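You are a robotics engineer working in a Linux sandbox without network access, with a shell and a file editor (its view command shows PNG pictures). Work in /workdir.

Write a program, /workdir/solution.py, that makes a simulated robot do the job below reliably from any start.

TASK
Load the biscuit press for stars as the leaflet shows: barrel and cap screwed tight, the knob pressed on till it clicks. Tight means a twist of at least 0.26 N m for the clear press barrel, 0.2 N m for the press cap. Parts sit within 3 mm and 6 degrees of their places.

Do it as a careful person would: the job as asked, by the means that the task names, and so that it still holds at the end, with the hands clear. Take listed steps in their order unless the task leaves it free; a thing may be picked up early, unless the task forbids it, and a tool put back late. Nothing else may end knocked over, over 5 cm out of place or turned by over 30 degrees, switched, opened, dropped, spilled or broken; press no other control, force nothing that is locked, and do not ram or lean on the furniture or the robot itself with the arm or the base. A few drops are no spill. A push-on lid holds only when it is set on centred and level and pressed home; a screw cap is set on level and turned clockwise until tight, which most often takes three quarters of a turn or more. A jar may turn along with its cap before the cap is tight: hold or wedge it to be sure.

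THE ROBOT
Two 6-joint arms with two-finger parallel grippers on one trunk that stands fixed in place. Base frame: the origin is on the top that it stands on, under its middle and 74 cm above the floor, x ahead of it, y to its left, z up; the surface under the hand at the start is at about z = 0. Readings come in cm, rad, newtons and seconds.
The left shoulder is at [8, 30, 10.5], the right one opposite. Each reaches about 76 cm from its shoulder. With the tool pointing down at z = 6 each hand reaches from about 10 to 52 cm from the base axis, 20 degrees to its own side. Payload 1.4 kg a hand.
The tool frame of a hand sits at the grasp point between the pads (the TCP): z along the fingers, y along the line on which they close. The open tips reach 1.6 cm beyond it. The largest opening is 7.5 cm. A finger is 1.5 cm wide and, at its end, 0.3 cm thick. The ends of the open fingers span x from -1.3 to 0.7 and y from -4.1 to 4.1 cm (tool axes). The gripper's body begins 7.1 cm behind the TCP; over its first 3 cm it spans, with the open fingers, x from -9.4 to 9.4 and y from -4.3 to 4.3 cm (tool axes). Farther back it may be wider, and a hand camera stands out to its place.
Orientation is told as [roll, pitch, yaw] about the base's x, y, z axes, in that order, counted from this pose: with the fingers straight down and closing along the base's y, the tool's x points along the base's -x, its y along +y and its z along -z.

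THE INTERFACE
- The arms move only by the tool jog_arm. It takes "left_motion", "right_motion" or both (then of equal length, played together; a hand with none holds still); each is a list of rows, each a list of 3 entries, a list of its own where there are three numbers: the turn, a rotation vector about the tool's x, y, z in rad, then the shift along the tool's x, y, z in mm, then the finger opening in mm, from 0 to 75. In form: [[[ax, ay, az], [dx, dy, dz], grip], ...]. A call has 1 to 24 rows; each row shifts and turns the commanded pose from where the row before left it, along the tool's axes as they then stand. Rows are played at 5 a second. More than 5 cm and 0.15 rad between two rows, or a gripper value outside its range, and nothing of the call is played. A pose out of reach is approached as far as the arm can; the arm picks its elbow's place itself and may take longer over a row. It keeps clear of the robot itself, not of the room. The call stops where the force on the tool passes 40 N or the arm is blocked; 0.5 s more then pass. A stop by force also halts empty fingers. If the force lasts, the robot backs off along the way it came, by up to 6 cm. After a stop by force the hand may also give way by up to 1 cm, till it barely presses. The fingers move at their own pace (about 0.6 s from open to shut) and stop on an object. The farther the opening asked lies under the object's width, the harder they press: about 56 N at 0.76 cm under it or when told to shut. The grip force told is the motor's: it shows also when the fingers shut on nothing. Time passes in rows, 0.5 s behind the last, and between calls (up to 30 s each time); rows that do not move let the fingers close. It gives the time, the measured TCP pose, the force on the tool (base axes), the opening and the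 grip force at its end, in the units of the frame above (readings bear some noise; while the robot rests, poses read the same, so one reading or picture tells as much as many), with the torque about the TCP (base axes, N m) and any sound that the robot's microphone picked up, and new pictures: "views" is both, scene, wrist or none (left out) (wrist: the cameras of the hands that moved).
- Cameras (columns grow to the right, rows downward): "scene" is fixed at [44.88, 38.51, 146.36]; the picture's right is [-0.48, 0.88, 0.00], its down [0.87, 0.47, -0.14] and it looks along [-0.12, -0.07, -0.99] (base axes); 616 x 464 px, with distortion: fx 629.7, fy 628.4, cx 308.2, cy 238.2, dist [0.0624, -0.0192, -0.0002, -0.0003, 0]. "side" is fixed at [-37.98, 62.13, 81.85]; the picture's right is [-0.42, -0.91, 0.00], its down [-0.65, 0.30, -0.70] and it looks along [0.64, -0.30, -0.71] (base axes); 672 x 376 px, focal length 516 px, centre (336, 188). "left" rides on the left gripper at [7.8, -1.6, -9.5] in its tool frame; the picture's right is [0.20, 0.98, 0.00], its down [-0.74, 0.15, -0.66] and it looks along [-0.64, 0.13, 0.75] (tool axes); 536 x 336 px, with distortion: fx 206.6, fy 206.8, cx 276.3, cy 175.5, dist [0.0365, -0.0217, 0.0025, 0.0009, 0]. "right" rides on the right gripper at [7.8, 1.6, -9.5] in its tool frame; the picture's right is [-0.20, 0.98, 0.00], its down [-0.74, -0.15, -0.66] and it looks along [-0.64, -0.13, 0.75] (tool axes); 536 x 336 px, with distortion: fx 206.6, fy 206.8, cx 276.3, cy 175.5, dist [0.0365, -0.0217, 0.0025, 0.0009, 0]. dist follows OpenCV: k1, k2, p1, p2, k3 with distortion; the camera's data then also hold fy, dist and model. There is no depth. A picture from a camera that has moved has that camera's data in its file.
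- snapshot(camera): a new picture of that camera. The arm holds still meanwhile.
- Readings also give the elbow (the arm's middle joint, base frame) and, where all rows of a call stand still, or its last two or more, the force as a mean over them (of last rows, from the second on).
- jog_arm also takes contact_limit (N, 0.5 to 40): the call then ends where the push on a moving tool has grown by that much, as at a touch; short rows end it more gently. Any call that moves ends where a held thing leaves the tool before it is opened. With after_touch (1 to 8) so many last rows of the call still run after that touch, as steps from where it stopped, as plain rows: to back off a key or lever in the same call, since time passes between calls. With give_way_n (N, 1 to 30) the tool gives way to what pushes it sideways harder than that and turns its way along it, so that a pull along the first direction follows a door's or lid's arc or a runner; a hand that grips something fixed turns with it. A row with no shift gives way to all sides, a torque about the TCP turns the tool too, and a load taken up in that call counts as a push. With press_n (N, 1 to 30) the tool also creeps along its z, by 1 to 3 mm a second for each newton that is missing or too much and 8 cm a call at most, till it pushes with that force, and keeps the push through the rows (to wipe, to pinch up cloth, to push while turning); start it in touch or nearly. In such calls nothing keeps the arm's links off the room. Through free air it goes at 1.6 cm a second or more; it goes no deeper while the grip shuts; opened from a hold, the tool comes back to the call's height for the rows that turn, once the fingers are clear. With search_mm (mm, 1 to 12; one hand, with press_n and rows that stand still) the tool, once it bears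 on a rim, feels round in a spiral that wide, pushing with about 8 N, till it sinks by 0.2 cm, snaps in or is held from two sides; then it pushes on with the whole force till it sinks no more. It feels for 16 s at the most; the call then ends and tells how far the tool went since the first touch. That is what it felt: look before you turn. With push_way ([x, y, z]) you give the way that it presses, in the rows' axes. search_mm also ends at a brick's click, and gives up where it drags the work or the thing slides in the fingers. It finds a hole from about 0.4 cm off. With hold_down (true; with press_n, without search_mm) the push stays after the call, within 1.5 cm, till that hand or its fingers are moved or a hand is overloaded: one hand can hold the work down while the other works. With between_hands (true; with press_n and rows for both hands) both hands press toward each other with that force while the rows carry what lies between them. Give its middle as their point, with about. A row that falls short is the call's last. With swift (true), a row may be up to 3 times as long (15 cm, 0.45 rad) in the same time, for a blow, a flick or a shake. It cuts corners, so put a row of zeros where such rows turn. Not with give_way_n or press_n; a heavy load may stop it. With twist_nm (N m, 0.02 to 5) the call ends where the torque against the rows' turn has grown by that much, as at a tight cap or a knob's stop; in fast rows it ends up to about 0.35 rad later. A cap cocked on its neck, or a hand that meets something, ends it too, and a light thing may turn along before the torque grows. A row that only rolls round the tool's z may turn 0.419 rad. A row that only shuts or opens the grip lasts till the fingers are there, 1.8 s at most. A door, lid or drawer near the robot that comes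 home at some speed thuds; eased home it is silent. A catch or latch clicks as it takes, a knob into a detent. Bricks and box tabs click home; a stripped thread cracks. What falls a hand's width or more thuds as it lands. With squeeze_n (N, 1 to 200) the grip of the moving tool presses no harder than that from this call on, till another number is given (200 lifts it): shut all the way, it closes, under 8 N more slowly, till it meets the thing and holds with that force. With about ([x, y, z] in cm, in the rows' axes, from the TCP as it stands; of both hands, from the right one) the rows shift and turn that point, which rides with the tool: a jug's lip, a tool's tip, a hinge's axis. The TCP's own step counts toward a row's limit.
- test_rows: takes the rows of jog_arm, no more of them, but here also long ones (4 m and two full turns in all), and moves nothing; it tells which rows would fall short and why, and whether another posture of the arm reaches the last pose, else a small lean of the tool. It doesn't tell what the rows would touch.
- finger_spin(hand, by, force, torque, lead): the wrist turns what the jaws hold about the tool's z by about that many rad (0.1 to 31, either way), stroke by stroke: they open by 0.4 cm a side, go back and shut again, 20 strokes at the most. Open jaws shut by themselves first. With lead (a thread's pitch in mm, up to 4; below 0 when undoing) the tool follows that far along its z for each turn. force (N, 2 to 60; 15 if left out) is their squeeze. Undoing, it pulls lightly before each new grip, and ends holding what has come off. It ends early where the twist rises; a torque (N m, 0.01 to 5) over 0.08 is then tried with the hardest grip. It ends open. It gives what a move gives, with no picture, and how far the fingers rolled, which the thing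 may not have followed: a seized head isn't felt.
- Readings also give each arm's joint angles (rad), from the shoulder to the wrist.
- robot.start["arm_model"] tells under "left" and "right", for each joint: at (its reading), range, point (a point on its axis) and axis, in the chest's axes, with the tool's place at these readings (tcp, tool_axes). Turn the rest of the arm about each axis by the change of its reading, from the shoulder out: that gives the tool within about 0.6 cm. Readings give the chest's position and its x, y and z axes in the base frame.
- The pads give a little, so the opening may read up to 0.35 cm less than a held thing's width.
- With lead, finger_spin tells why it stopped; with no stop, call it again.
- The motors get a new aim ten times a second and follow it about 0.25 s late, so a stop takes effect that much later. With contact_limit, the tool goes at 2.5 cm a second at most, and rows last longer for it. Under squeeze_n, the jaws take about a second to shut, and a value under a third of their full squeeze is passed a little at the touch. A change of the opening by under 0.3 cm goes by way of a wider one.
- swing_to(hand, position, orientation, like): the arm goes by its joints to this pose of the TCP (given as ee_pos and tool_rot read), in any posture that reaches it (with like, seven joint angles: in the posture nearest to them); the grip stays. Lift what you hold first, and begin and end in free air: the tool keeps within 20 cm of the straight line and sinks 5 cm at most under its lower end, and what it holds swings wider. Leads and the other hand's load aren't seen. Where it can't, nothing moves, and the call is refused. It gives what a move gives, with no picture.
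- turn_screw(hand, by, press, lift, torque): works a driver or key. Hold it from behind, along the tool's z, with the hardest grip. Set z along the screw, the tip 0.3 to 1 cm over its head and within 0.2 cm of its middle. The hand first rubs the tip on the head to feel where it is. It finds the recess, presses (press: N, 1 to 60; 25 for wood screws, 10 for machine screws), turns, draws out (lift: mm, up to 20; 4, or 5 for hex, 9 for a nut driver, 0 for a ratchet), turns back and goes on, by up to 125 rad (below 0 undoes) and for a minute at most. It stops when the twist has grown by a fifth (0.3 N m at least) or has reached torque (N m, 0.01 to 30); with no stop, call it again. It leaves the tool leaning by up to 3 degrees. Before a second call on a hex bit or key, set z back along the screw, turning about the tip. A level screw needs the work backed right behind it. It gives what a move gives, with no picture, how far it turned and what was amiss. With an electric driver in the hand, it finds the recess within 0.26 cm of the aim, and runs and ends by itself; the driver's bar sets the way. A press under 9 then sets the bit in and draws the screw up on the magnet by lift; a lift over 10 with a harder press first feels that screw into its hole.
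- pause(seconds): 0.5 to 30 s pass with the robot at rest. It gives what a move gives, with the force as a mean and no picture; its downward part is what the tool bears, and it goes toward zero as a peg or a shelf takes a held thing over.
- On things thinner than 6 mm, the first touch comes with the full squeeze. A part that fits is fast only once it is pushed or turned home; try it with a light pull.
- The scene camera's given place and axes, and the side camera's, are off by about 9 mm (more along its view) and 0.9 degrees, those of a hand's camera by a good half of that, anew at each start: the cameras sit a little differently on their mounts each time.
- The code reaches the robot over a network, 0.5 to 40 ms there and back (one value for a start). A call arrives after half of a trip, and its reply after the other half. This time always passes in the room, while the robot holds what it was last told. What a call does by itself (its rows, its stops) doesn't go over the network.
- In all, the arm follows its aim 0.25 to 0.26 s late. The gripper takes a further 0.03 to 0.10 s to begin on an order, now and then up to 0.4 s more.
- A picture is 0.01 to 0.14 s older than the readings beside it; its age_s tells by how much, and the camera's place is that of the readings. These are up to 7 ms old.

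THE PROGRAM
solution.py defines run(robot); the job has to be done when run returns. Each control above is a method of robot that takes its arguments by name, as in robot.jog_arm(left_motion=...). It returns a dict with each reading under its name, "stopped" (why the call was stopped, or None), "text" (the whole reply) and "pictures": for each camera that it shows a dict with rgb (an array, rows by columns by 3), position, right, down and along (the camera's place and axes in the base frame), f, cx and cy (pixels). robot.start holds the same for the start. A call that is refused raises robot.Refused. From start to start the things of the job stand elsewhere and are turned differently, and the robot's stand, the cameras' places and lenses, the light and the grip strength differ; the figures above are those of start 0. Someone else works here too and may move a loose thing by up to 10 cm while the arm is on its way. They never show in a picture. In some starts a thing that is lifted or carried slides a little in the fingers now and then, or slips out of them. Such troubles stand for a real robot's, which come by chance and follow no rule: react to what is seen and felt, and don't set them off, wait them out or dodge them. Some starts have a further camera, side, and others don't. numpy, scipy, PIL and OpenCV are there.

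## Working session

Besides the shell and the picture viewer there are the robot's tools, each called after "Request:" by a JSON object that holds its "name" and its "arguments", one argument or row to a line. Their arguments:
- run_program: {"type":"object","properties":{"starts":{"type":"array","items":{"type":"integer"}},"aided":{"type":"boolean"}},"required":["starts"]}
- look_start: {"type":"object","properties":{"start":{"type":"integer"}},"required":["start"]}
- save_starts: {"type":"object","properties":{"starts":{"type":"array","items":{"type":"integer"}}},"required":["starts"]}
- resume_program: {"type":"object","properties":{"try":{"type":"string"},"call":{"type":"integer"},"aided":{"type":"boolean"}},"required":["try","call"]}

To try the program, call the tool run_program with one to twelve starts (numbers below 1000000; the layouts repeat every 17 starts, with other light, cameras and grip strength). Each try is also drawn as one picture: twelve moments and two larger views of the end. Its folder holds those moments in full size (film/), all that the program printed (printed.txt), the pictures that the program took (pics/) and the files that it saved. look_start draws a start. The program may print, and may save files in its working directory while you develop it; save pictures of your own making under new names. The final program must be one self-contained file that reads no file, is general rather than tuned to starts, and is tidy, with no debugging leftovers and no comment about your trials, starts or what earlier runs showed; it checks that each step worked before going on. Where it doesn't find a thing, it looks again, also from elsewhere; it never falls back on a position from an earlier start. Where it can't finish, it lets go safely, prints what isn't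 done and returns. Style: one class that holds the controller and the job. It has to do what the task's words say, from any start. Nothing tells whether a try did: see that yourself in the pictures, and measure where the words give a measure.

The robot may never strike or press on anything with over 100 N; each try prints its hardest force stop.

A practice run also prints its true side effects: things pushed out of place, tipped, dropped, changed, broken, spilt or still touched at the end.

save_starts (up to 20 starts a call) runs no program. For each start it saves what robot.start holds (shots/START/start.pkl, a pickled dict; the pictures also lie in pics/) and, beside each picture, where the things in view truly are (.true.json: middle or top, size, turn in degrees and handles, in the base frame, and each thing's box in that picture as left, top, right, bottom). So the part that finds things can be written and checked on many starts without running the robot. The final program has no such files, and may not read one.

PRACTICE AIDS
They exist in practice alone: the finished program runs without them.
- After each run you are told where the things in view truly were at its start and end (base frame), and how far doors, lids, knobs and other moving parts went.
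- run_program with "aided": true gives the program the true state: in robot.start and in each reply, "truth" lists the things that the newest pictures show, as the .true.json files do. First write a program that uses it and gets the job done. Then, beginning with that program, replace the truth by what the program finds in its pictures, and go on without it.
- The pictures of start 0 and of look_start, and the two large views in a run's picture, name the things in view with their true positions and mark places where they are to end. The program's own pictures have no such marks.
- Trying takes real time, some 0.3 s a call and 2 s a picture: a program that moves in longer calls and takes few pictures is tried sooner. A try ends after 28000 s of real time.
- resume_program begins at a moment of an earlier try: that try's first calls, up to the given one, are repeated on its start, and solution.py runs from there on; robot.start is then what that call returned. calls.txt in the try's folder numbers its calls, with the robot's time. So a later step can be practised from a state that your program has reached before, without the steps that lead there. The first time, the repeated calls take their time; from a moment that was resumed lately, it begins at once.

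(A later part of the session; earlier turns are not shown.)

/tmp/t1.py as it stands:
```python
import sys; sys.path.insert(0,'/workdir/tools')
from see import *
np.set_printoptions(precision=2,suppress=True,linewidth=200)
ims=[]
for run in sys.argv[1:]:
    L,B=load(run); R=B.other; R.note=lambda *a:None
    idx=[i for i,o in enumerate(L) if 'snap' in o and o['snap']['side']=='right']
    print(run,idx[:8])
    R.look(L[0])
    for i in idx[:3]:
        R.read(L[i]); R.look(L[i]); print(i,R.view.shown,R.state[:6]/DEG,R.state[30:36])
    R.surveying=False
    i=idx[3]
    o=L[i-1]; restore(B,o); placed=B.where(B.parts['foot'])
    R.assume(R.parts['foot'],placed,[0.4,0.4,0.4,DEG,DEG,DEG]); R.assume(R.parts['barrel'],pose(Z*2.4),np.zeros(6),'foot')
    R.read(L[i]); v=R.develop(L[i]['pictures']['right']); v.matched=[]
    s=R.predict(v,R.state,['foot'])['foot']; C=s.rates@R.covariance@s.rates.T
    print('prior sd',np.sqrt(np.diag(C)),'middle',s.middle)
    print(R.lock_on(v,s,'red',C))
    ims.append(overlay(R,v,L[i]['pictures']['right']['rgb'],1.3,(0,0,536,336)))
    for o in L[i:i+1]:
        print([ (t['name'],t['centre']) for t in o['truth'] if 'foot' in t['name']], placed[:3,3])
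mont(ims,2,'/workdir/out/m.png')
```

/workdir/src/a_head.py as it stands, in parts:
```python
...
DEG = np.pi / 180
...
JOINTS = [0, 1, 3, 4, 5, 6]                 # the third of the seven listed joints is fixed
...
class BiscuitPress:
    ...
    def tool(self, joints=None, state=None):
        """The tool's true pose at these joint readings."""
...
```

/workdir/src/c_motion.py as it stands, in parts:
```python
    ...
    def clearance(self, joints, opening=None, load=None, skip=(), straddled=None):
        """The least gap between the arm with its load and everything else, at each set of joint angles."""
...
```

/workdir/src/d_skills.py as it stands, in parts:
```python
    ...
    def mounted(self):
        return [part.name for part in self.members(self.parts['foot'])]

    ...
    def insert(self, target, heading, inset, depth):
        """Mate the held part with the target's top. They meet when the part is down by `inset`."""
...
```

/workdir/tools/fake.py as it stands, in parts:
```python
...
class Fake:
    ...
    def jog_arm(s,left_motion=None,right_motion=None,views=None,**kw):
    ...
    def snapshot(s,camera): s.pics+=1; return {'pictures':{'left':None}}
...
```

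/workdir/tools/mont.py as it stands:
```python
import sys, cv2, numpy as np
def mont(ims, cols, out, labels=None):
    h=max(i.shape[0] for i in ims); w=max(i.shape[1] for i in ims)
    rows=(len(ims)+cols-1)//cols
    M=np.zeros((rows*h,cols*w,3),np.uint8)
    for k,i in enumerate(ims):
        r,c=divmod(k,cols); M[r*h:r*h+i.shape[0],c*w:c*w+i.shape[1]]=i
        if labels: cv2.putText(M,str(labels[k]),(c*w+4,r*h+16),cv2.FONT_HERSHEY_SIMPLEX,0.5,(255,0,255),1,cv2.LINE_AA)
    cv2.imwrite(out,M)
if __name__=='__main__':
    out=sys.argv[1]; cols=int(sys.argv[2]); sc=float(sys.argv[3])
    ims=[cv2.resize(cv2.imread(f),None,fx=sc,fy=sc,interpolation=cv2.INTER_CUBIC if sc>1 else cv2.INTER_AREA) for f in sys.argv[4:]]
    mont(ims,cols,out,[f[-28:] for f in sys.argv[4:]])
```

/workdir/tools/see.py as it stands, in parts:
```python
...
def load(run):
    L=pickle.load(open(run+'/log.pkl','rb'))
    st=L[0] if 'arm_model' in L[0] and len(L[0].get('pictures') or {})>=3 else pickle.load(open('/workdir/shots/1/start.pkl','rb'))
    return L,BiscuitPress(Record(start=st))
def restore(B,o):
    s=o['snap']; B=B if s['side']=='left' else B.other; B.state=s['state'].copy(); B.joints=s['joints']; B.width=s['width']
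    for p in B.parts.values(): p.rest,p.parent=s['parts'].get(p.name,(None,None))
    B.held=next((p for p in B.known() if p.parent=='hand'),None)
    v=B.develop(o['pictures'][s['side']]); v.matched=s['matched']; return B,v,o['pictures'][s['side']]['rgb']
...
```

View /workdir/out/m.png

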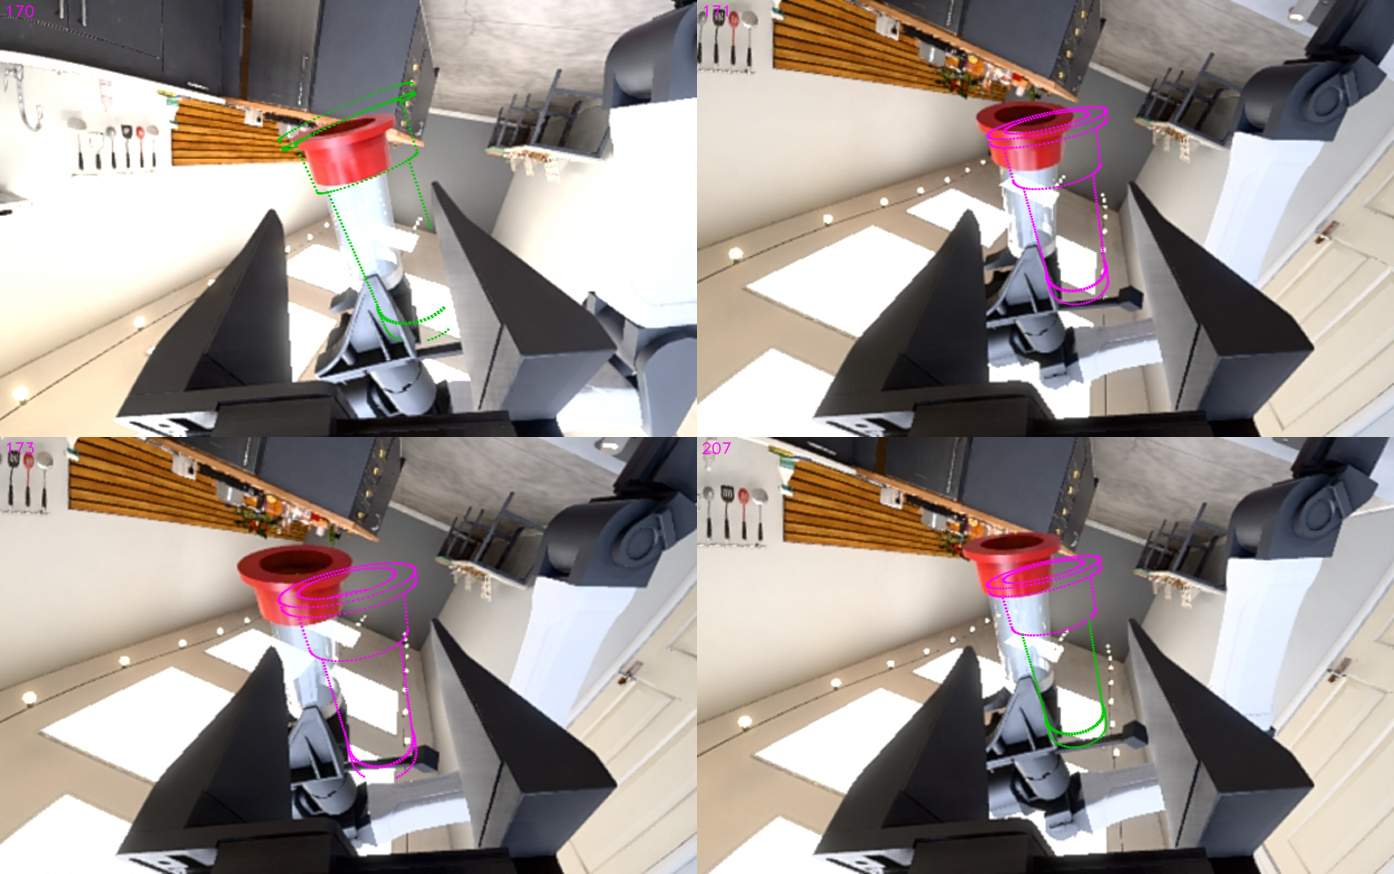

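```bash
cd /workdir; sed -i 's/for i in idx\[:3\]/for i in idx[1:4]/; s/i=idx\[3\]/i=idx[4]/' /tmp/t1.py; python3 /tmp/t1.py runs/022_start2 runs/022_start4 runs/022_start8
```

```text
runs/022_start2 [20, 21, 22, 23, 170, 171, 172, 173]
21 {'fingers': np.float64(0.9102732073648112)} [-0.  0. -0. -0.  0.  0.] [ 0.24 -0.27  0.46 -0.    0.01 -0.  ]
22 {'fingers': np.float64(0.7826580243856537)} [-0.  0.  0.  0.  0.  0.] [ 0.25 -0.26  0.44 -0.    0.01 -0.  ]
23 {'fingers': np.float64(0.8941919903898111)} [-0.  0.  0.  0.  0. -0.] [ 0.23 -0.26  0.44 -0.    0.01 -0.  ]
prior sd [1.21 1.77 1.2  0.05 0.04 0.04] middle [-0.75 -6.75 18.85]
(array([-0.15,  0.88,  1.01, -0.04, -0.03, -0.03]), np.float64(0.5879007690058413))
[('press foot', [29.3, 18.0, 22.5])] [29.68 17.64 21.09]
runs/022_start4 [24, 25, 26, 27, 162, 163, 164]
25 {'fingers': np.float64(0.9251899968540955)} [ 0. -0. -0. -0. -0.  0.] [-0.6  -0.58 -0.74 -0.    0.01  0.01]
26 {'fingers': np.float64(0.7845139036135098)} [ 0. -0.  0.  0. -0.  0.] [-0.62 -0.57 -0.75 -0.    0.01  0.  ]
27 {'fingers': np.float64(0.8438247134099272)} [ 0. -0.  0.  0. -0.  0.] [-0.63 -0.58 -0.76 -0.    0.01  0.  ]
prior sd [1.21 1.76 1.18 0.05 0.04 0.04] middle [ 0.01 -5.91 19.97]
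(array([-1.3 , -1.31, -0.31,  0.03,  0.  ,  0.02]), np.float64(0.6071431467040201))
[('press foot', [29.3, 18.1, 22.3])] [29.67 17.58 20.93]
runs/022_start8 [16, 17, 18, 19, 165, 166, 167]
17 {'fingers': np.float64(0.9217766882101979)} [-0.  0.  0.  0.  0. -0.] [ 0.38 -0.18 -0.27  0.    0.01 -0.01]
18 {'fingers': np.float64(0.7863870324644311)} [ 0.  0. -0. -0. -0. -0.] [ 0.37 -0.17 -0.28  0.    0.01 -0.01]
19 {'fingers': np.float64(0.9078847234995823)} [-0.  0. -0. -0.  0. -0.] [ 0.35 -0.17 -0.29  0.    0.01 -0.01]
prior sd [1.21 1.8  1.18 0.05 0.04 0.04] middle [-0.78 -6.77 20.11]
(array([-0.04,  2.58,  2.29, -0.09, -0.1 , -0.02]), np.float64(0.5307267232027936))
[('press foot', [28.8, 18.5, 22.5])] [29.37 17.87 21.2 ]
```

View /workdir/out/m.png

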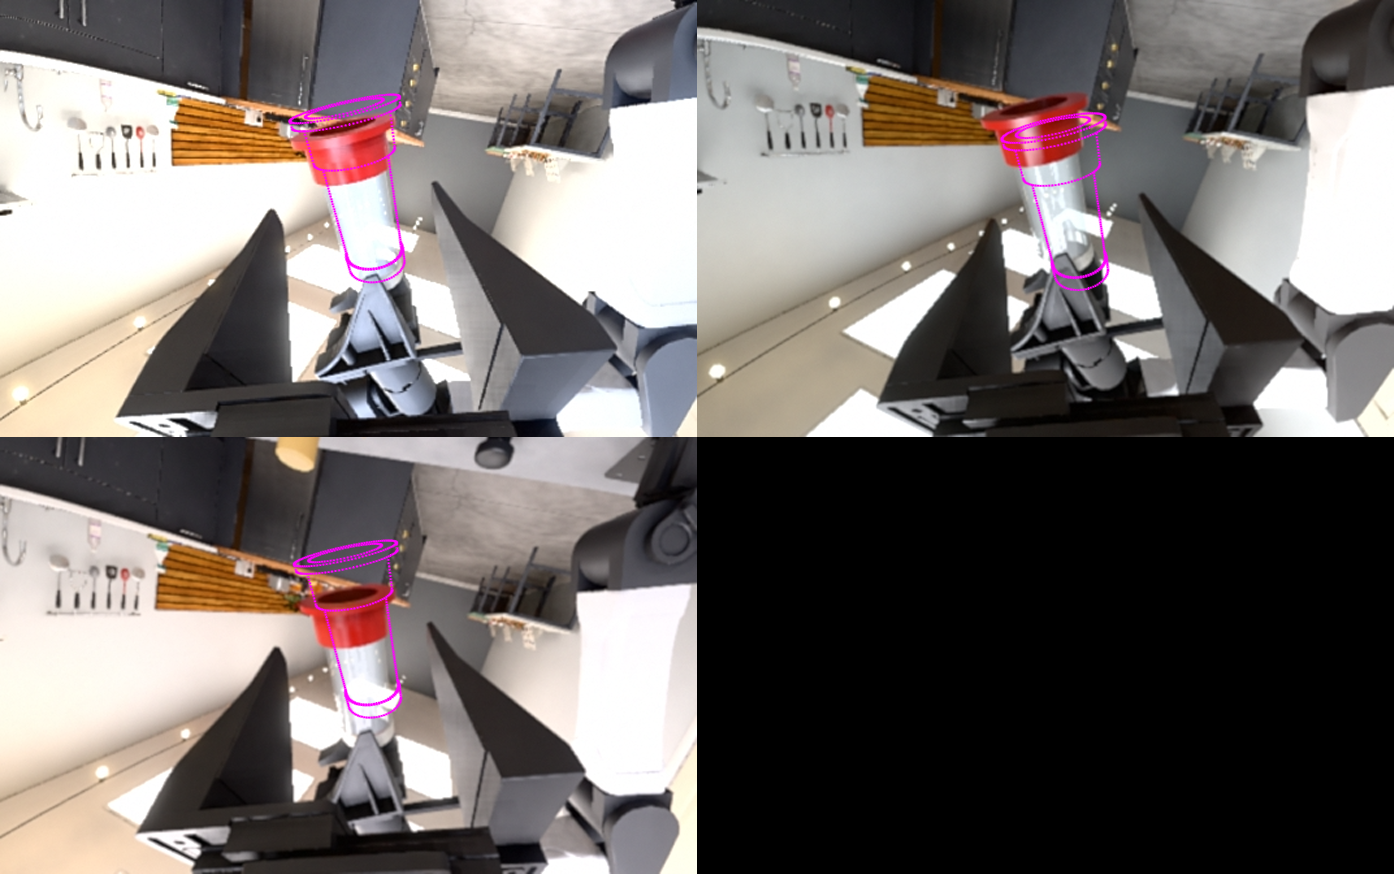

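```bash
cd /workdir; sed -i 's/np.float64//g' runs/022_*/dev.txt; grep -v "turned\|^\[16\] find" runs/022_start4/dev.txt | cut -c1-210 | sed -n '1,4p;18,60p'; echo; grep -v "turned\|^\[16\] find" runs/022_start8/dev.txt | cut -c1-210 | sed -n '1,3p;18,80p'
```

```text
[20] find sleeve 0.32 [53.06 15.57  1.  ] [32.8, 6.6, 1.1]
[24] find sleeve 0.58 [32.95  6.41  1.09] [32.8, 6.6, 1.1]
== foot after call 27 t=72.7
[33] picked F=[0 0 -1] w=5.93 | foot [20.3 35.2 4.0] t0 d[-0.14 -0.03 0.04] t0.6 ev0.49
[98] aside F=[-0 0 -2] w=5.06 | barr [36.7 31.8 11.0] t1 d[-0.10 0.07 0.03] t0.6 ev0.48 | foot [34.0 31.9 1.6] t0 d[-0.03 0.01 -0.01] t0.0 ev0.78
[102] lined F=[1 -1 0] w=5.06 | barr [34.0 31.9 8.9] t1 d[-0.11 0.02 0.03] t0.8 ev0.54 | foot [34.0 31.9 1.6] t0 d[-0.04 0.01 -0.01] t0.0 ev0.62
[104] down 0.11 F=[1 0 8] w=5.06 | barr [34.0 31.9 8.5] t0 d[-0.07 0.02 0.08] t0.4 ev0.51 | foot [34.0 31.9 1.6] t0 d[-0.04 0.02 -0.01] t0.0 ev0.62
== barrel_on after call 104 t=173.0
== barrel_screwed after call 157 t=283.1
[160] lifted F=[-1 -1 -2] w=5.04 | barr [35.2 31.7 10.0] t1 d[-0.11 0.03 0.09] t0.9 ev0.51 | foot [35.1 31.7 3.7] t1 d[-0.10 0.05 0.04] t0.9 ev0.60
[161] there F=[0 1 -4] w=5.04 | foot [29.3 18.1 22.3] t26 d[-0.12 -0.02 0.07] t25.8 ev0.55
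[166] holding F=[-2 -1 0] w=5.9 R
[175] twists [0.25 0.29 0.33 0.4  0.49 0.41 0.66 0.7 ] F=[1 -2 -2] w=5.04
[178] twisted F=[1 -2 -2] w=5.04 | foot [29.2 18.6 22.0] t24 d[0.31 -0.51 0.51] t26.2 ev0.60
[182] put F=[-1 0 2] w=5.04
== dough after call 184 t=317.7
[191] JUMP dough 0.35 0.55 F=[0 -0 -2] w=3.57 | doug [41.0 16.7 6.2] t2 d[-0.13 0.00 -0.13] t2.2 ev0.71 | foot [22.5 11.7 1.6] t0 d[-0.01 -0.04 0.00] t0.0
[191] picked F=[0 -0 -2] w=3.57 | doug [41.0 16.7 6.2] t2 d[1.15 -0.37 -0.51] t4.2 ev0.55 | foot [22.5 11.7 1.6] t0 d[-0.01 -0.04 0.00] t0.0
[193] aside F=[-1 0 -2] w=3.58 | doug [23.6 10.5 20.3] t5 d[1.17 -0.70 -0.66] t0.5 ev0.66 | foot [22.5 11.7 1.6] t0 d[0.01 0.01 0.00] t0.0
[202] lined F=[-0 0 -2] w=3.58 | doug [21.2 12.5 18.8] t4 d[1.24 -0.78 -0.63] t0.3 ev0.59 | foot [22.5 11.7 1.6] t0 d[-0.00 -0.02 0.00] t0.0 ev0.54
[204] down 0.76 F=[1 -0 3] w=3.58 | doug [21.2 12.5 17.9] t3 d[1.24 -0.79 -0.68] t0.4 ev0.70 | foot [22.5 11.7 1.6] t0 d[-0.01 -0.02 0.00] t0.0 ev0.53
[205] in F=[1 0 11] w=3.47 | doug [23.2 10.9 16.1] t31 d[3.11 -2.40 -0.86] t13.7 ev0.25 | foot [22.0 12.0 1.6] t0 d[0.48 -0.32 0.00] t0.0
[205] FAILED the dough is stuck F=[1 0 11] w=3.47 | doug [23.2 10.9 16.1] t31 d[3.11 -2.40 -0.86] t13.7 ev0.25 | foot [22.0 12.0 1.6] t0 d[0.48 -0.32 0.00] t0.0
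[206] JUMP dough 0.22 0.46 F=[-0 -0 -3] w=3.49 | doug [23.1 11.3 20.3] t33 d[3.05 -2.34 -1.03] t11.9 ev0.25 | foot [22.0 12.0 1.6] t0 d[0.48 -0.32 0.00] t0.0
[206] find foot 0.00  [22.0, 12.0, 1.6]
[206] find foot 0.00  [22.0, 12.0, 1.6]
[206] find foot 0.00  [22.0, 12.0, 1.6]
[206] find foot 0.00  [22.0, 12.0, 1.6]
[206] find foot 0.00  [22.0, 12.0, 1.6]
[206] find foot 0.00  [22.0, 12.0, 1.6]
[206] find foot 0.00  [22.0, 12.0, 1.6]
[206] find foot 0.00  [22.0, 12.0, 1.6]
[206] find foot 0.00  [22.0, 12.0, 1.6]
[206] find foot 0.00  [22.0, 12.0, 1.6]
[208] JUMP dough 0.39 0.66 F=[1 1 -0] w=3.49 | doug [35.2 23.2 20.9] t37 d[1.43 -0.01 -0.85] t31.0 ev0.46 | foot [22.0 12.0 1.6] t0 d[0.49 -0.32 0.00] t0.0
[210] find foot 0.00  [22.0, 12.0, 1.6]
[210] find foot 0.00  [22.0, 12.0, 1.6]
[214] find foot 0.00  [22.0, 12.0, 1.6]
[214] FAILED the foot is nowhere to be seen F=[-1 -1 -2] w=3.49 | doug [31.9 46.8 21.5] t37 d[0.98 0.31 -1.57] t34.9 ev0.82 | foot [22.0 12.0 1.6] t0 d[0.48 -0.32 0.00] t0.0
[218] put F=[-0 0 0] w=3.49

== foot after call 19 t=30.4
[22] NOT SEEN foot {'foot': (0.0), 'star disc': (0.7243760929246824), 'dough': (0.7162684672323774), 'cap': (0.8375527256603913), 'knob': (0.9199505094278316), 'clover disc': (0.5335053346768804)} F=[-1 -1 1] w
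[23] FAILED the foot has been moved F=[-1 -1 1] w=7.49 | foot [28.0 33.6 1.6] t0 d[0.13 -0.06 -0.01] t0.0 ev0.54
[99] picked F=[0 -0 -1] w=5.0 | barr [23.0 24.0 7.8] t0 d[0.34 -0.19 -0.05] t1.5 ev0.47 | foot [21.5 11.9 1.6] t0 d[0.13 -0.20 -0.01] t0.0 ev0.71
[101] aside F=[-0 0 -2] w=5.0 | barr [23.3 10.2 11.1] t2 d[0.26 -0.49 -0.04] t0.8 ev0.43 | foot [21.5 11.9 1.6] t0 d[0.14 -0.23 -0.01] t0.0 ev0.75
[105] lined F=[0 0 -0] w=5.0 | barr [21.4 12.2 9.1] t1 d[0.20 -0.46 -0.09] t1.4 ev0.50 | foot [21.5 11.9 1.6] t0 d[0.11 -0.21 -0.01] t0.0 ev0.62
[107] down 0.15 F=[0 0 7] w=5.0 | barr [21.4 12.2 8.7] t1 d[0.22 -0.46 -0.16] t0.7 ev0.51 | foot [21.5 11.9 1.6] t0 d[0.11 -0.20 -0.01] t0.0 ev0.56
== barrel_on after call 107 t=173.8
== barrel_screwed after call 160 t=282.0
[163] lifted F=[-1 0 -2] w=5.09 | barr [21.3 13.0 10.1] t1 d[0.14 -0.19 0.02] t0.5 ev0.67 | foot [21.3 13.0 3.8] t1 d[0.09 -0.19 0.00] t0.5 ev0.67
[164] there F=[-1 -0 -3] w=5.09 | foot [28.8 18.5 22.5] t26 d[0.08 -0.13 0.13] t26.1 ev0.66
[169] holding F=[-0 -1 -0] w=5.95 R
[177] twists [0.18 0.29 0.34 0.51 0.45 0.56 0.63] F=[0 -2 -0] w=5.09
[180] twisted F=[0 -2 -0] w=5.09 | foot [28.5 19.0 22.3] t25 d[0.57 -0.56 0.35] t26.4 ev0.55
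[184] put F=[0 2 5] w=5.09
== dough after call 186 t=316.8
[193] picked F=[2 0 -1] w=3.57 | doug [41.6 27.4 6.4] t1 d[1.03 -0.08 -0.29] t7.8 ev0.42 | foot [20.3 13.1 1.6] t0 d[0.13 -0.21 -0.00] t0.0
[195] aside F=[1 1 -2] w=3.57 | doug [21.7 11.9 20.7] t9 d[0.99 -0.79 -0.53] t0.5 ev0.62 | foot [20.3 13.1 1.6] t0 d[0.11 -0.24 0.00] t0.0
[209] lined F=[0 2 -1] w=3.57 | doug [19.3 13.8 18.6] t6 d[1.11 -0.87 -0.56] t0.3 ev0.64 | foot [20.3 13.1 1.6] t0 d[0.12 -0.23 0.00] t0.0 ev0.53
[211] down 0.62 F=[-0 -0 4] w=3.57 | doug [19.3 13.7 17.9] t5 d[1.12 -0.83 -0.57] t0.9 ev0.68 | foot [20.3 13.1 1.6] t0 d[0.12 -0.23 0.00] t0.0 ev0.60
[212] JUMP dough 0.25 0.51 F=[0 1 14] w=3.51 | doug [20.9 12.3 16.1] t30 d[2.45 -2.14 -1.37] t12.1 ev0.68 | foot [19.7 13.3 1.6] t0 d[0.72 -0.43 0.00] t0.0 ev0.60
[212] in F=[0 1 14] w=3.51 | doug [20.9 12.3 16.1] t30 d[2.02 -1.64 -0.41] t13.0 ev0.51 | foot [19.7 13.3 1.6] t0 d[0.72 -0.43 0.00] t0.0
[212] FAILED the dough is stuck F=[0 1 14] w=3.51 | doug [20.9 12.3 16.1] t30 d[2.02 -1.64 -0.41] t13.0 ev0.51 | foot [19.7 13.3 1.6] t0 d[0.72 -0.43 0.00] t0.0
[213] find foot 0.00  [19.5, 13.3, 1.6]
[213] find foot 0.00  [19.5, 13.3, 1.6]
[213] find foot 0.00  [19.5, 13.3, 1.6]
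[217] find foot 0.00  [19.5, 13.3, 1.6]
[217] find foot 0.00  [19.5, 13.3, 1.6]
[217] find foot 0.00  [19.5, 13.3, 1.6]
[221] find foot 0.00  [19.5, 13.3, 1.6]
[221] find foot 0.00  [19.5, 13.3, 1.6]
[221] find foot 0.00  [19.5, 13.3, 1.6]
[225] find foot 0.00  [19.5, 13.3, 1.6]
[230] find foot 0.20 [-15.2   12.4    3.58] [19.5, 13.3, 1.6]
[231] FAILED no clear way for the arm F=[-0 1 -2] w=3.51
[232] find foot 0.00  [19.5, 13.3, 1.6]
[232] find foot 0.00  [19.5, 13.3, 1.6]
[232] find foot 0.00  [19.5, 13.3, 1.6]
[236] find foot 0.13 [20.   16.    3.58] [19.5, 13.3, 1.6]
[236] find foot 0.00  [19.5, 13.3, 1.6]
[236] find foot 0.00  [19.5, 13.3, 1.6]
[240] find foot 0.00  [19.5, 13.3, 1.6]
[240] find foot 0.00  [19.5, 13.3, 1.6]
[240] find foot 0.00  [19.5, 13.3, 1.6]
[244] find foot 0.00  [19.5, 13.3, 1.6]
[249] find foot 0.21 [-15.6   12.4    3.58] [19.5, 13.3, 1.6]
[250] FAILED no clear way for the arm F=[0 2 -2] w=3.51
[251] find foot 0.00  [19.5, 13.3, 1.6]
[251] find foot 0.00  [19.5, 13.3, 1.6]
[251] find foot 0.00  [19.5, 13.3, 1.6]
[255] find foot 0.00  [19.5, 13.3, 1.6]
[255] find foot 0.00  [19.5, 13.3, 1.6]
[255] find foot 0.00  [19.5, 13.3, 1.6]
[259] find foot 0.00  [19.5, 13.3, 1.6]
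[259] find foot 0.00  [19.5, 13.3, 1.6]
[259] find foot 0.00  [19.5, 13.3, 1.6]
[263] find foot 0.00  [19.5, 13.3, 1.6]
[268] find foot 0.21 [-15.2   12.4    3.58] [19.5, 13.3, 1.6]
[269] FAILED no clear way for the arm F=[0 1 -3] w=3.51
[270] find foot 0.00  [19.5, 13.3, 1.6]
[270] find foot 0.00  [19.5, 13.3, 1.6]
[270] find foot 0.00  [19.5, 13.3, 1.6]
[274] find foot 0.00  [19.5, 13.3, 1.6]
[274] find foot 0.00  [19.5, 13.3, 1.6]
[274] find foot 0.00  [19.5, 13.3, 1.6]
[278] find foot 0.00  [19.5, 13.3, 1.6]
```

```bash
cd /workdir; python3 tools/see.py runs/022_start4 1.3 2 188,191,193,204,205,210
```

```text
(no output)
```

View /workdir/out/m.png

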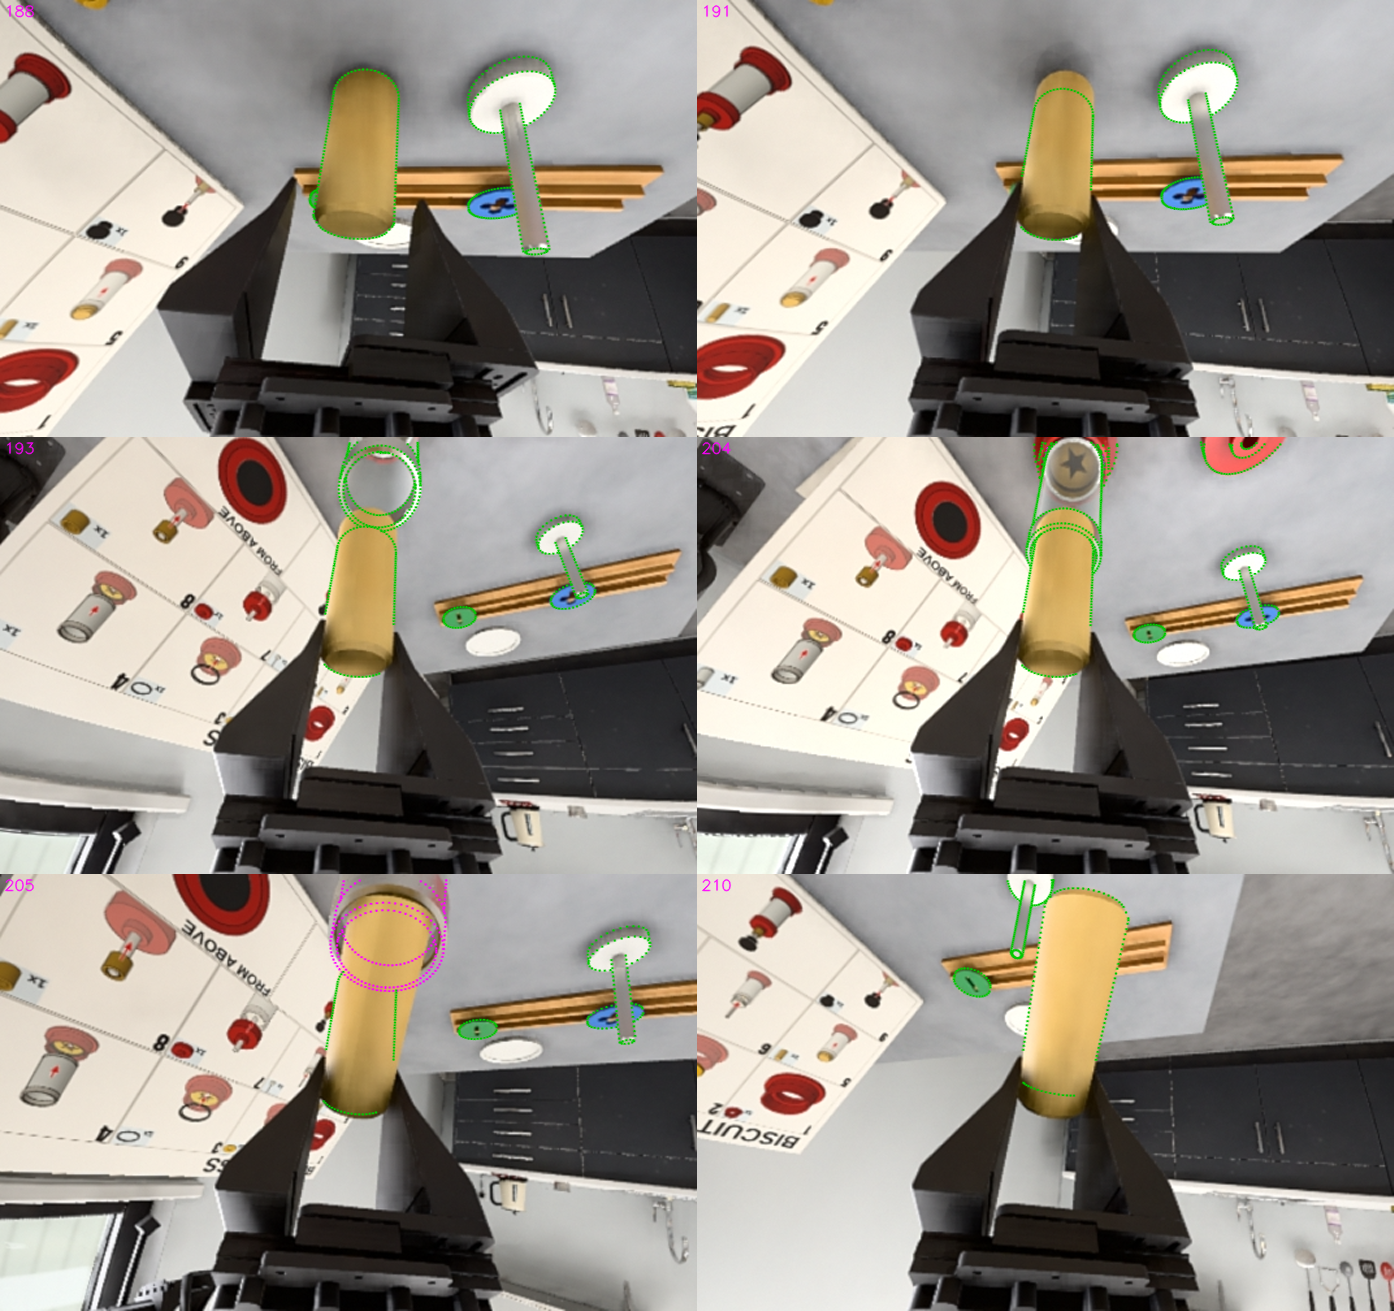

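```bash
cd /workdir; python3 - <<'EOT'
import pickle
L=pickle.load(open('runs/022_start4/log.pkl','rb'))
for i in range(185,192): print(i,L[i]['call'],{k:v for k,v in L[i]['kw'].items() if 'motion' not in k},L[i].get('left_grip_width'),L[i].get('left_grasp_force'))
print([t for t in L[191]['truth'] if 'dough' in t['name']][0])
print([t for t in L[188]['truth'] if 'dough' in t['name']][0])
EOT
cat > solution.py <<'EOT'
import pickle
def run(robot):
    out=[]
    for sq in (3,5,8,12,20):
        a=robot.jog_arm(left_motion=[[[0,0,0],[0,0,0],0]]*2,squeeze_n=sq,views='wrist')
        b=robot.pause(seconds=5); c=robot.snapshot(camera='left')
        d=robot.jog_arm(left_motion=[[[0,0,0],[0,0,0],60]]*2,views='wrist')
        print(sq,a['left_grip_width'],a['left_grasp_force'],b['left_grip_width'],a['time_s'],d['time_s'])
        out.append((c['pictures']['left']['rgb'],d['pictures']['left']['rgb']))
    pickle.dump(out,open('o.pkl','wb'))
EOT
```

```text
185 test_rows {} None None
186 jog_arm {'views': 'wrist'} 6.5 0.1
187 jog_arm {'views': 'wrist'} 6.5 0.0
188 jog_arm {'views': 'wrist'} 6.5 0.1
189 jog_arm {} 6.5 0.0
190 jog_arm {'squeeze_n': 20} 3.55 18.3
191 jog_arm {'views': 'wrist'} 3.57 17.0
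{'name': 'roll of chilled dough', 'centre': [41.0, 16.7, 6.2], 'size': [4.1, 4.1, 9.0], 'yaw': -117.0, 'tilt': 2, 'foot_top_z': [1.6, 10.8]}
{'name': 'roll of chilled dough', 'centre': [41.5, 16.5, 4.5], 'size': [4.1, 4.1, 9.0], 'yaw': -117.0, 'tilt': 0, 'foot_top_z': [0.0, 9.0]}
```

Request:
{"name": "resume_program", "arguments": {
  "try": "022_start4",
  "call": 189
}}

```text
start 4: the program ran to its end; ended at 369 s after 20 calls; force stops 0; side effects: none; picture: runs/023_start4/film.png
truly, at the start (base frame, cm): press foot middle [20.4, 35.2, 1.6], turned 88.0 degrees; star disc middle [51.9, 19.1, 2.0], turned 176.0 degrees; sealing ring middle [53.0, 33.9, 2.0], turned 176.0 degrees; roll of chilled dough middle [41.5, 16.5, 4.5], turned -117.0 degrees; plunger middle [42.2, 24.7, 5.0], turned 39.0 degrees; brass stop sleeve middle [32.8, 6.6, 1.1], turned 170.0 degrees; clear press barrel middle [27.0, 13.2, 5.5], turned 164.0 degrees; press cap middle [26.8, 24.5, 1.4], turned 2.0 degrees; palm knob middle [11.4, 11.5, 1.7], turned 38.0 degrees; clover disc middle [52.5, 26.5, 2.0], turned 176.0 degrees; disc rest middle [52.2, 22.8, 0.9], turned 86.0 degrees; leaflet middle [32.9, -9.0, 13.3], turned 177.0 degrees; ribbon disc middle [51.4, 11.8, 2.0], turned 176.0 degrees; dough dish middle [63.0, 15.5, 0.5], turned -180.0 degrees
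truly, at the end (base frame, cm): press foot middle [22.5, 11.7, 1.6], turned -27.0 degrees; star disc middle [22.6, 11.7, 1.8], turned 31.0 degrees; sealing ring middle [22.5, 11.7, 2.2], turned -121.0 degrees; roll of chilled dough middle [41.5, 16.5, 4.5], turned -117.0 degrees; plunger middle [42.2, 24.7, 5.0], turned 39.0 degrees; brass stop sleeve middle [32.8, 6.6, 1.1], turned 170.0 degrees; clear press barrel middle [22.5, 11.7, 7.9], turned 130.0 degrees; press cap middle [26.8, 24.5, 1.4], turned 2.0 degrees; palm knob middle [11.4, 11.5, 1.7], turned 38.0 degrees; ribbon disc middle [51.4, 11.8, 2.0], turned 176.0 degrees; disc rest middle [52.2, 22.8, 0.9], turned 86.0 degrees; clover disc middle [52.5, 26.5, 2.0], turned 176.0 degrees; dough dish middle [63.0, 15.5, 0.5], turned -180.0 degrees; leaflet middle [32.9, -9.0, 13.3], turned 177.0 degrees
3 3.83 5.8 3.83 326.3 333.0
5 3.93 3.8 3.93 335.4 342.1
8 3.77 8.3 3.77 344.5 351.2
12 3.7 10.5 3.7 353.5 360.3
20 3.63 16.3 3.56 362.2 369.0
```

```bash
cd /workdir; python3 - <<'EOT'
import pickle,sys,cv2; sys.path.insert(0,'tools')
from mont import mont
o=pickle.load(open('runs/023_start4/o.pkl','rb'))
f=lambda im:cv2.resize(im[20:220,215:335,::-1],None,fx=2.4,fy=2.4,interpolation=cv2.INTER_CUBIC)
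mont([f(a) for a,b in o]+[f(b) for a,b in o],5,'out/m.png',['3','5','8','12','20']*2)
EOT
```

```text
(no output)
```

View /workdir/out/m.png

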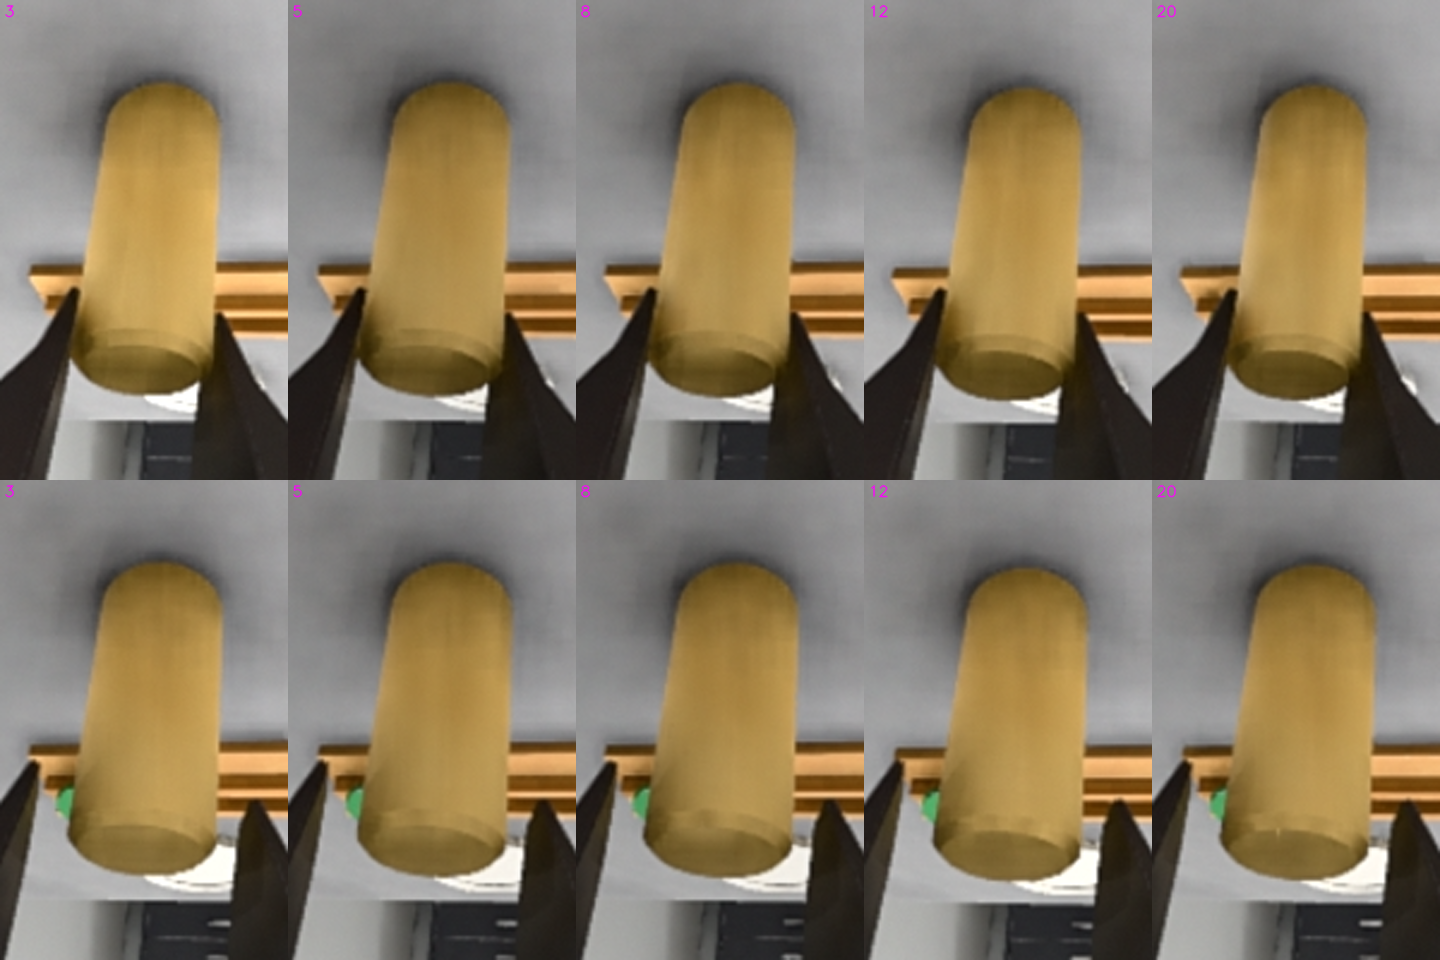

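```bash
cd /workdir; python3 - <<'EOT'
import sys; sys.path.insert(0,'/workdir/tools')
from see import *
np.set_printoptions(precision=2,suppress=True,linewidth=200)
L,B=load('runs/022_start2')
print(B.limits.T)
d,o,tr=pickle.load(open('runs/022_start2/ck_barrel_on.pkl','rb')); B.leaflet,B.rest=d['leaflet'],d['rest']
for i in list(range(229,243))+[108,109,110,111,112,113,114]:
    o=L[i]
    if 'snap' in o: restore(B,o)
    if 'left_joint angles' in o:
        q=np.array(o['left_joint angles'])[JOINTS]; T=B.tool(q)
        print(i,q,T[:3,3],'tilt %.0f'%(np.arccos(-T[2,2])/DEG),'gap %.2f'%B.clearance(q,7.5,skip=B.mounted()),o['left_grip_width'],len(o['kw']['left_motion']),o['stopped'])
EOT
```

```text
[[-2.58 -1.54  0.03 -1.54  0.03 -2.06]
 [ 3.02  2.06  3.05  1.54  3.11  2.06]]
229 [ 0.45 -0.18  1.97  1.1   1.58  0.09] [27.74 19.28 12.76] tilt 14 gap 4.00 7.47 1 None
230 [ 0.45 -0.18  1.97  1.1   1.58  0.09] [27.76 19.31 12.76] tilt 14 gap 4.00 5.08 1 None
231 [ 0.45 -0.18  1.97  1.1   1.58  0.09] [27.74 19.38 12.7 ] tilt 14 gap 4.00 5.08 4 None
232 [ 0.42 -0.04  1.83  1.46  1.29 -1.9 ] [28.49 19.3  12.72] tilt 17 gap 4.00 5.08 15 None
233 [ 0.42 -0.04  1.83  1.46  1.29 -1.9 ] [28.51 19.24 12.82] tilt 17 gap 4.00 5.08 2 None
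234 [ 0.42 -0.03  1.83  1.46  1.29 -1.9 ] [28.33 19.2  12.57] tilt 16 gap 4.00 7.44 2 None
235 [ 0.46 -0.09  1.89  1.3   1.81  1.3 ] [28.07 18.79 12.55] tilt 16 gap 4.00 7.44 24 None
236 [ 0.46 -0.03  1.83  1.48  1.8   1.97] [28.21 18.7  12.61] tilt 15 gap 4.00 7.44 6 None
237 [ 0.47 -0.02  1.81  1.5   1.81  1.98] [28.11 18.56 12.84] tilt 16 gap 4.00 7.44 1 None
238 [ 0.47 -0.02  1.81  1.5   1.81  1.98] [28.16 18.53 12.89] tilt 16 gap 4.00 5.06 1 None
239 [ 0.47 -0.01  1.81  1.5   1.81  1.98] [28.27 18.52 12.82] tilt 16 gap 4.00 5.06 3 None
240 [ 0.47 -0.01  1.81  1.5   1.81  1.98] [28.25 18.48 12.82] tilt 16 gap 4.00 5.06 1 None
241 [ 0.47 -0.02  1.81  1.5   1.81  1.98] [28.21 18.52 12.87] tilt 16 gap 4.00 5.06 2 None
242 [ 0.47 -0.02  1.81  1.5   1.81  1.99] [28.12 18.63 12.8 ] tilt 16 gap 4.00 7.47 2 None
108 [ 0.09 -0.01  1.8   1.09  1.59  0.08] [34.62 27.33 13.08] tilt 16 gap 4.00 5.01 3 None
109 [ 0.06  0.12  1.66  1.46  1.28 -1.8 ] [35.11 27.71 13.04] tilt 17 gap 4.00 5.01 14 None
110 [ 0.06  0.12  1.65  1.46  1.28 -1.8 ] [35.12 27.61 13.15] tilt 17 gap 4.00 5.01 2 None
111 [ 0.06  0.13  1.65  1.46  1.28 -1.8 ] [35.1  27.65 13.04] tilt 16 gap 4.00 7.49 2 None
112 [0.11 0.08 1.7  1.34 1.83 1.37] [34.92 26.91 13.07] tilt 16 gap 4.00 7.49 24 None
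113 [0.11 0.12 1.66 1.45 1.83 1.78] [35.08 27.05 13.06] tilt 16 gap 4.00 7.49 4 None
114 [0.11 0.13 1.64 1.47 1.83 1.78] [35.07 27.   13.44] tilt 16 gap 4.00 7.49 1 None
```

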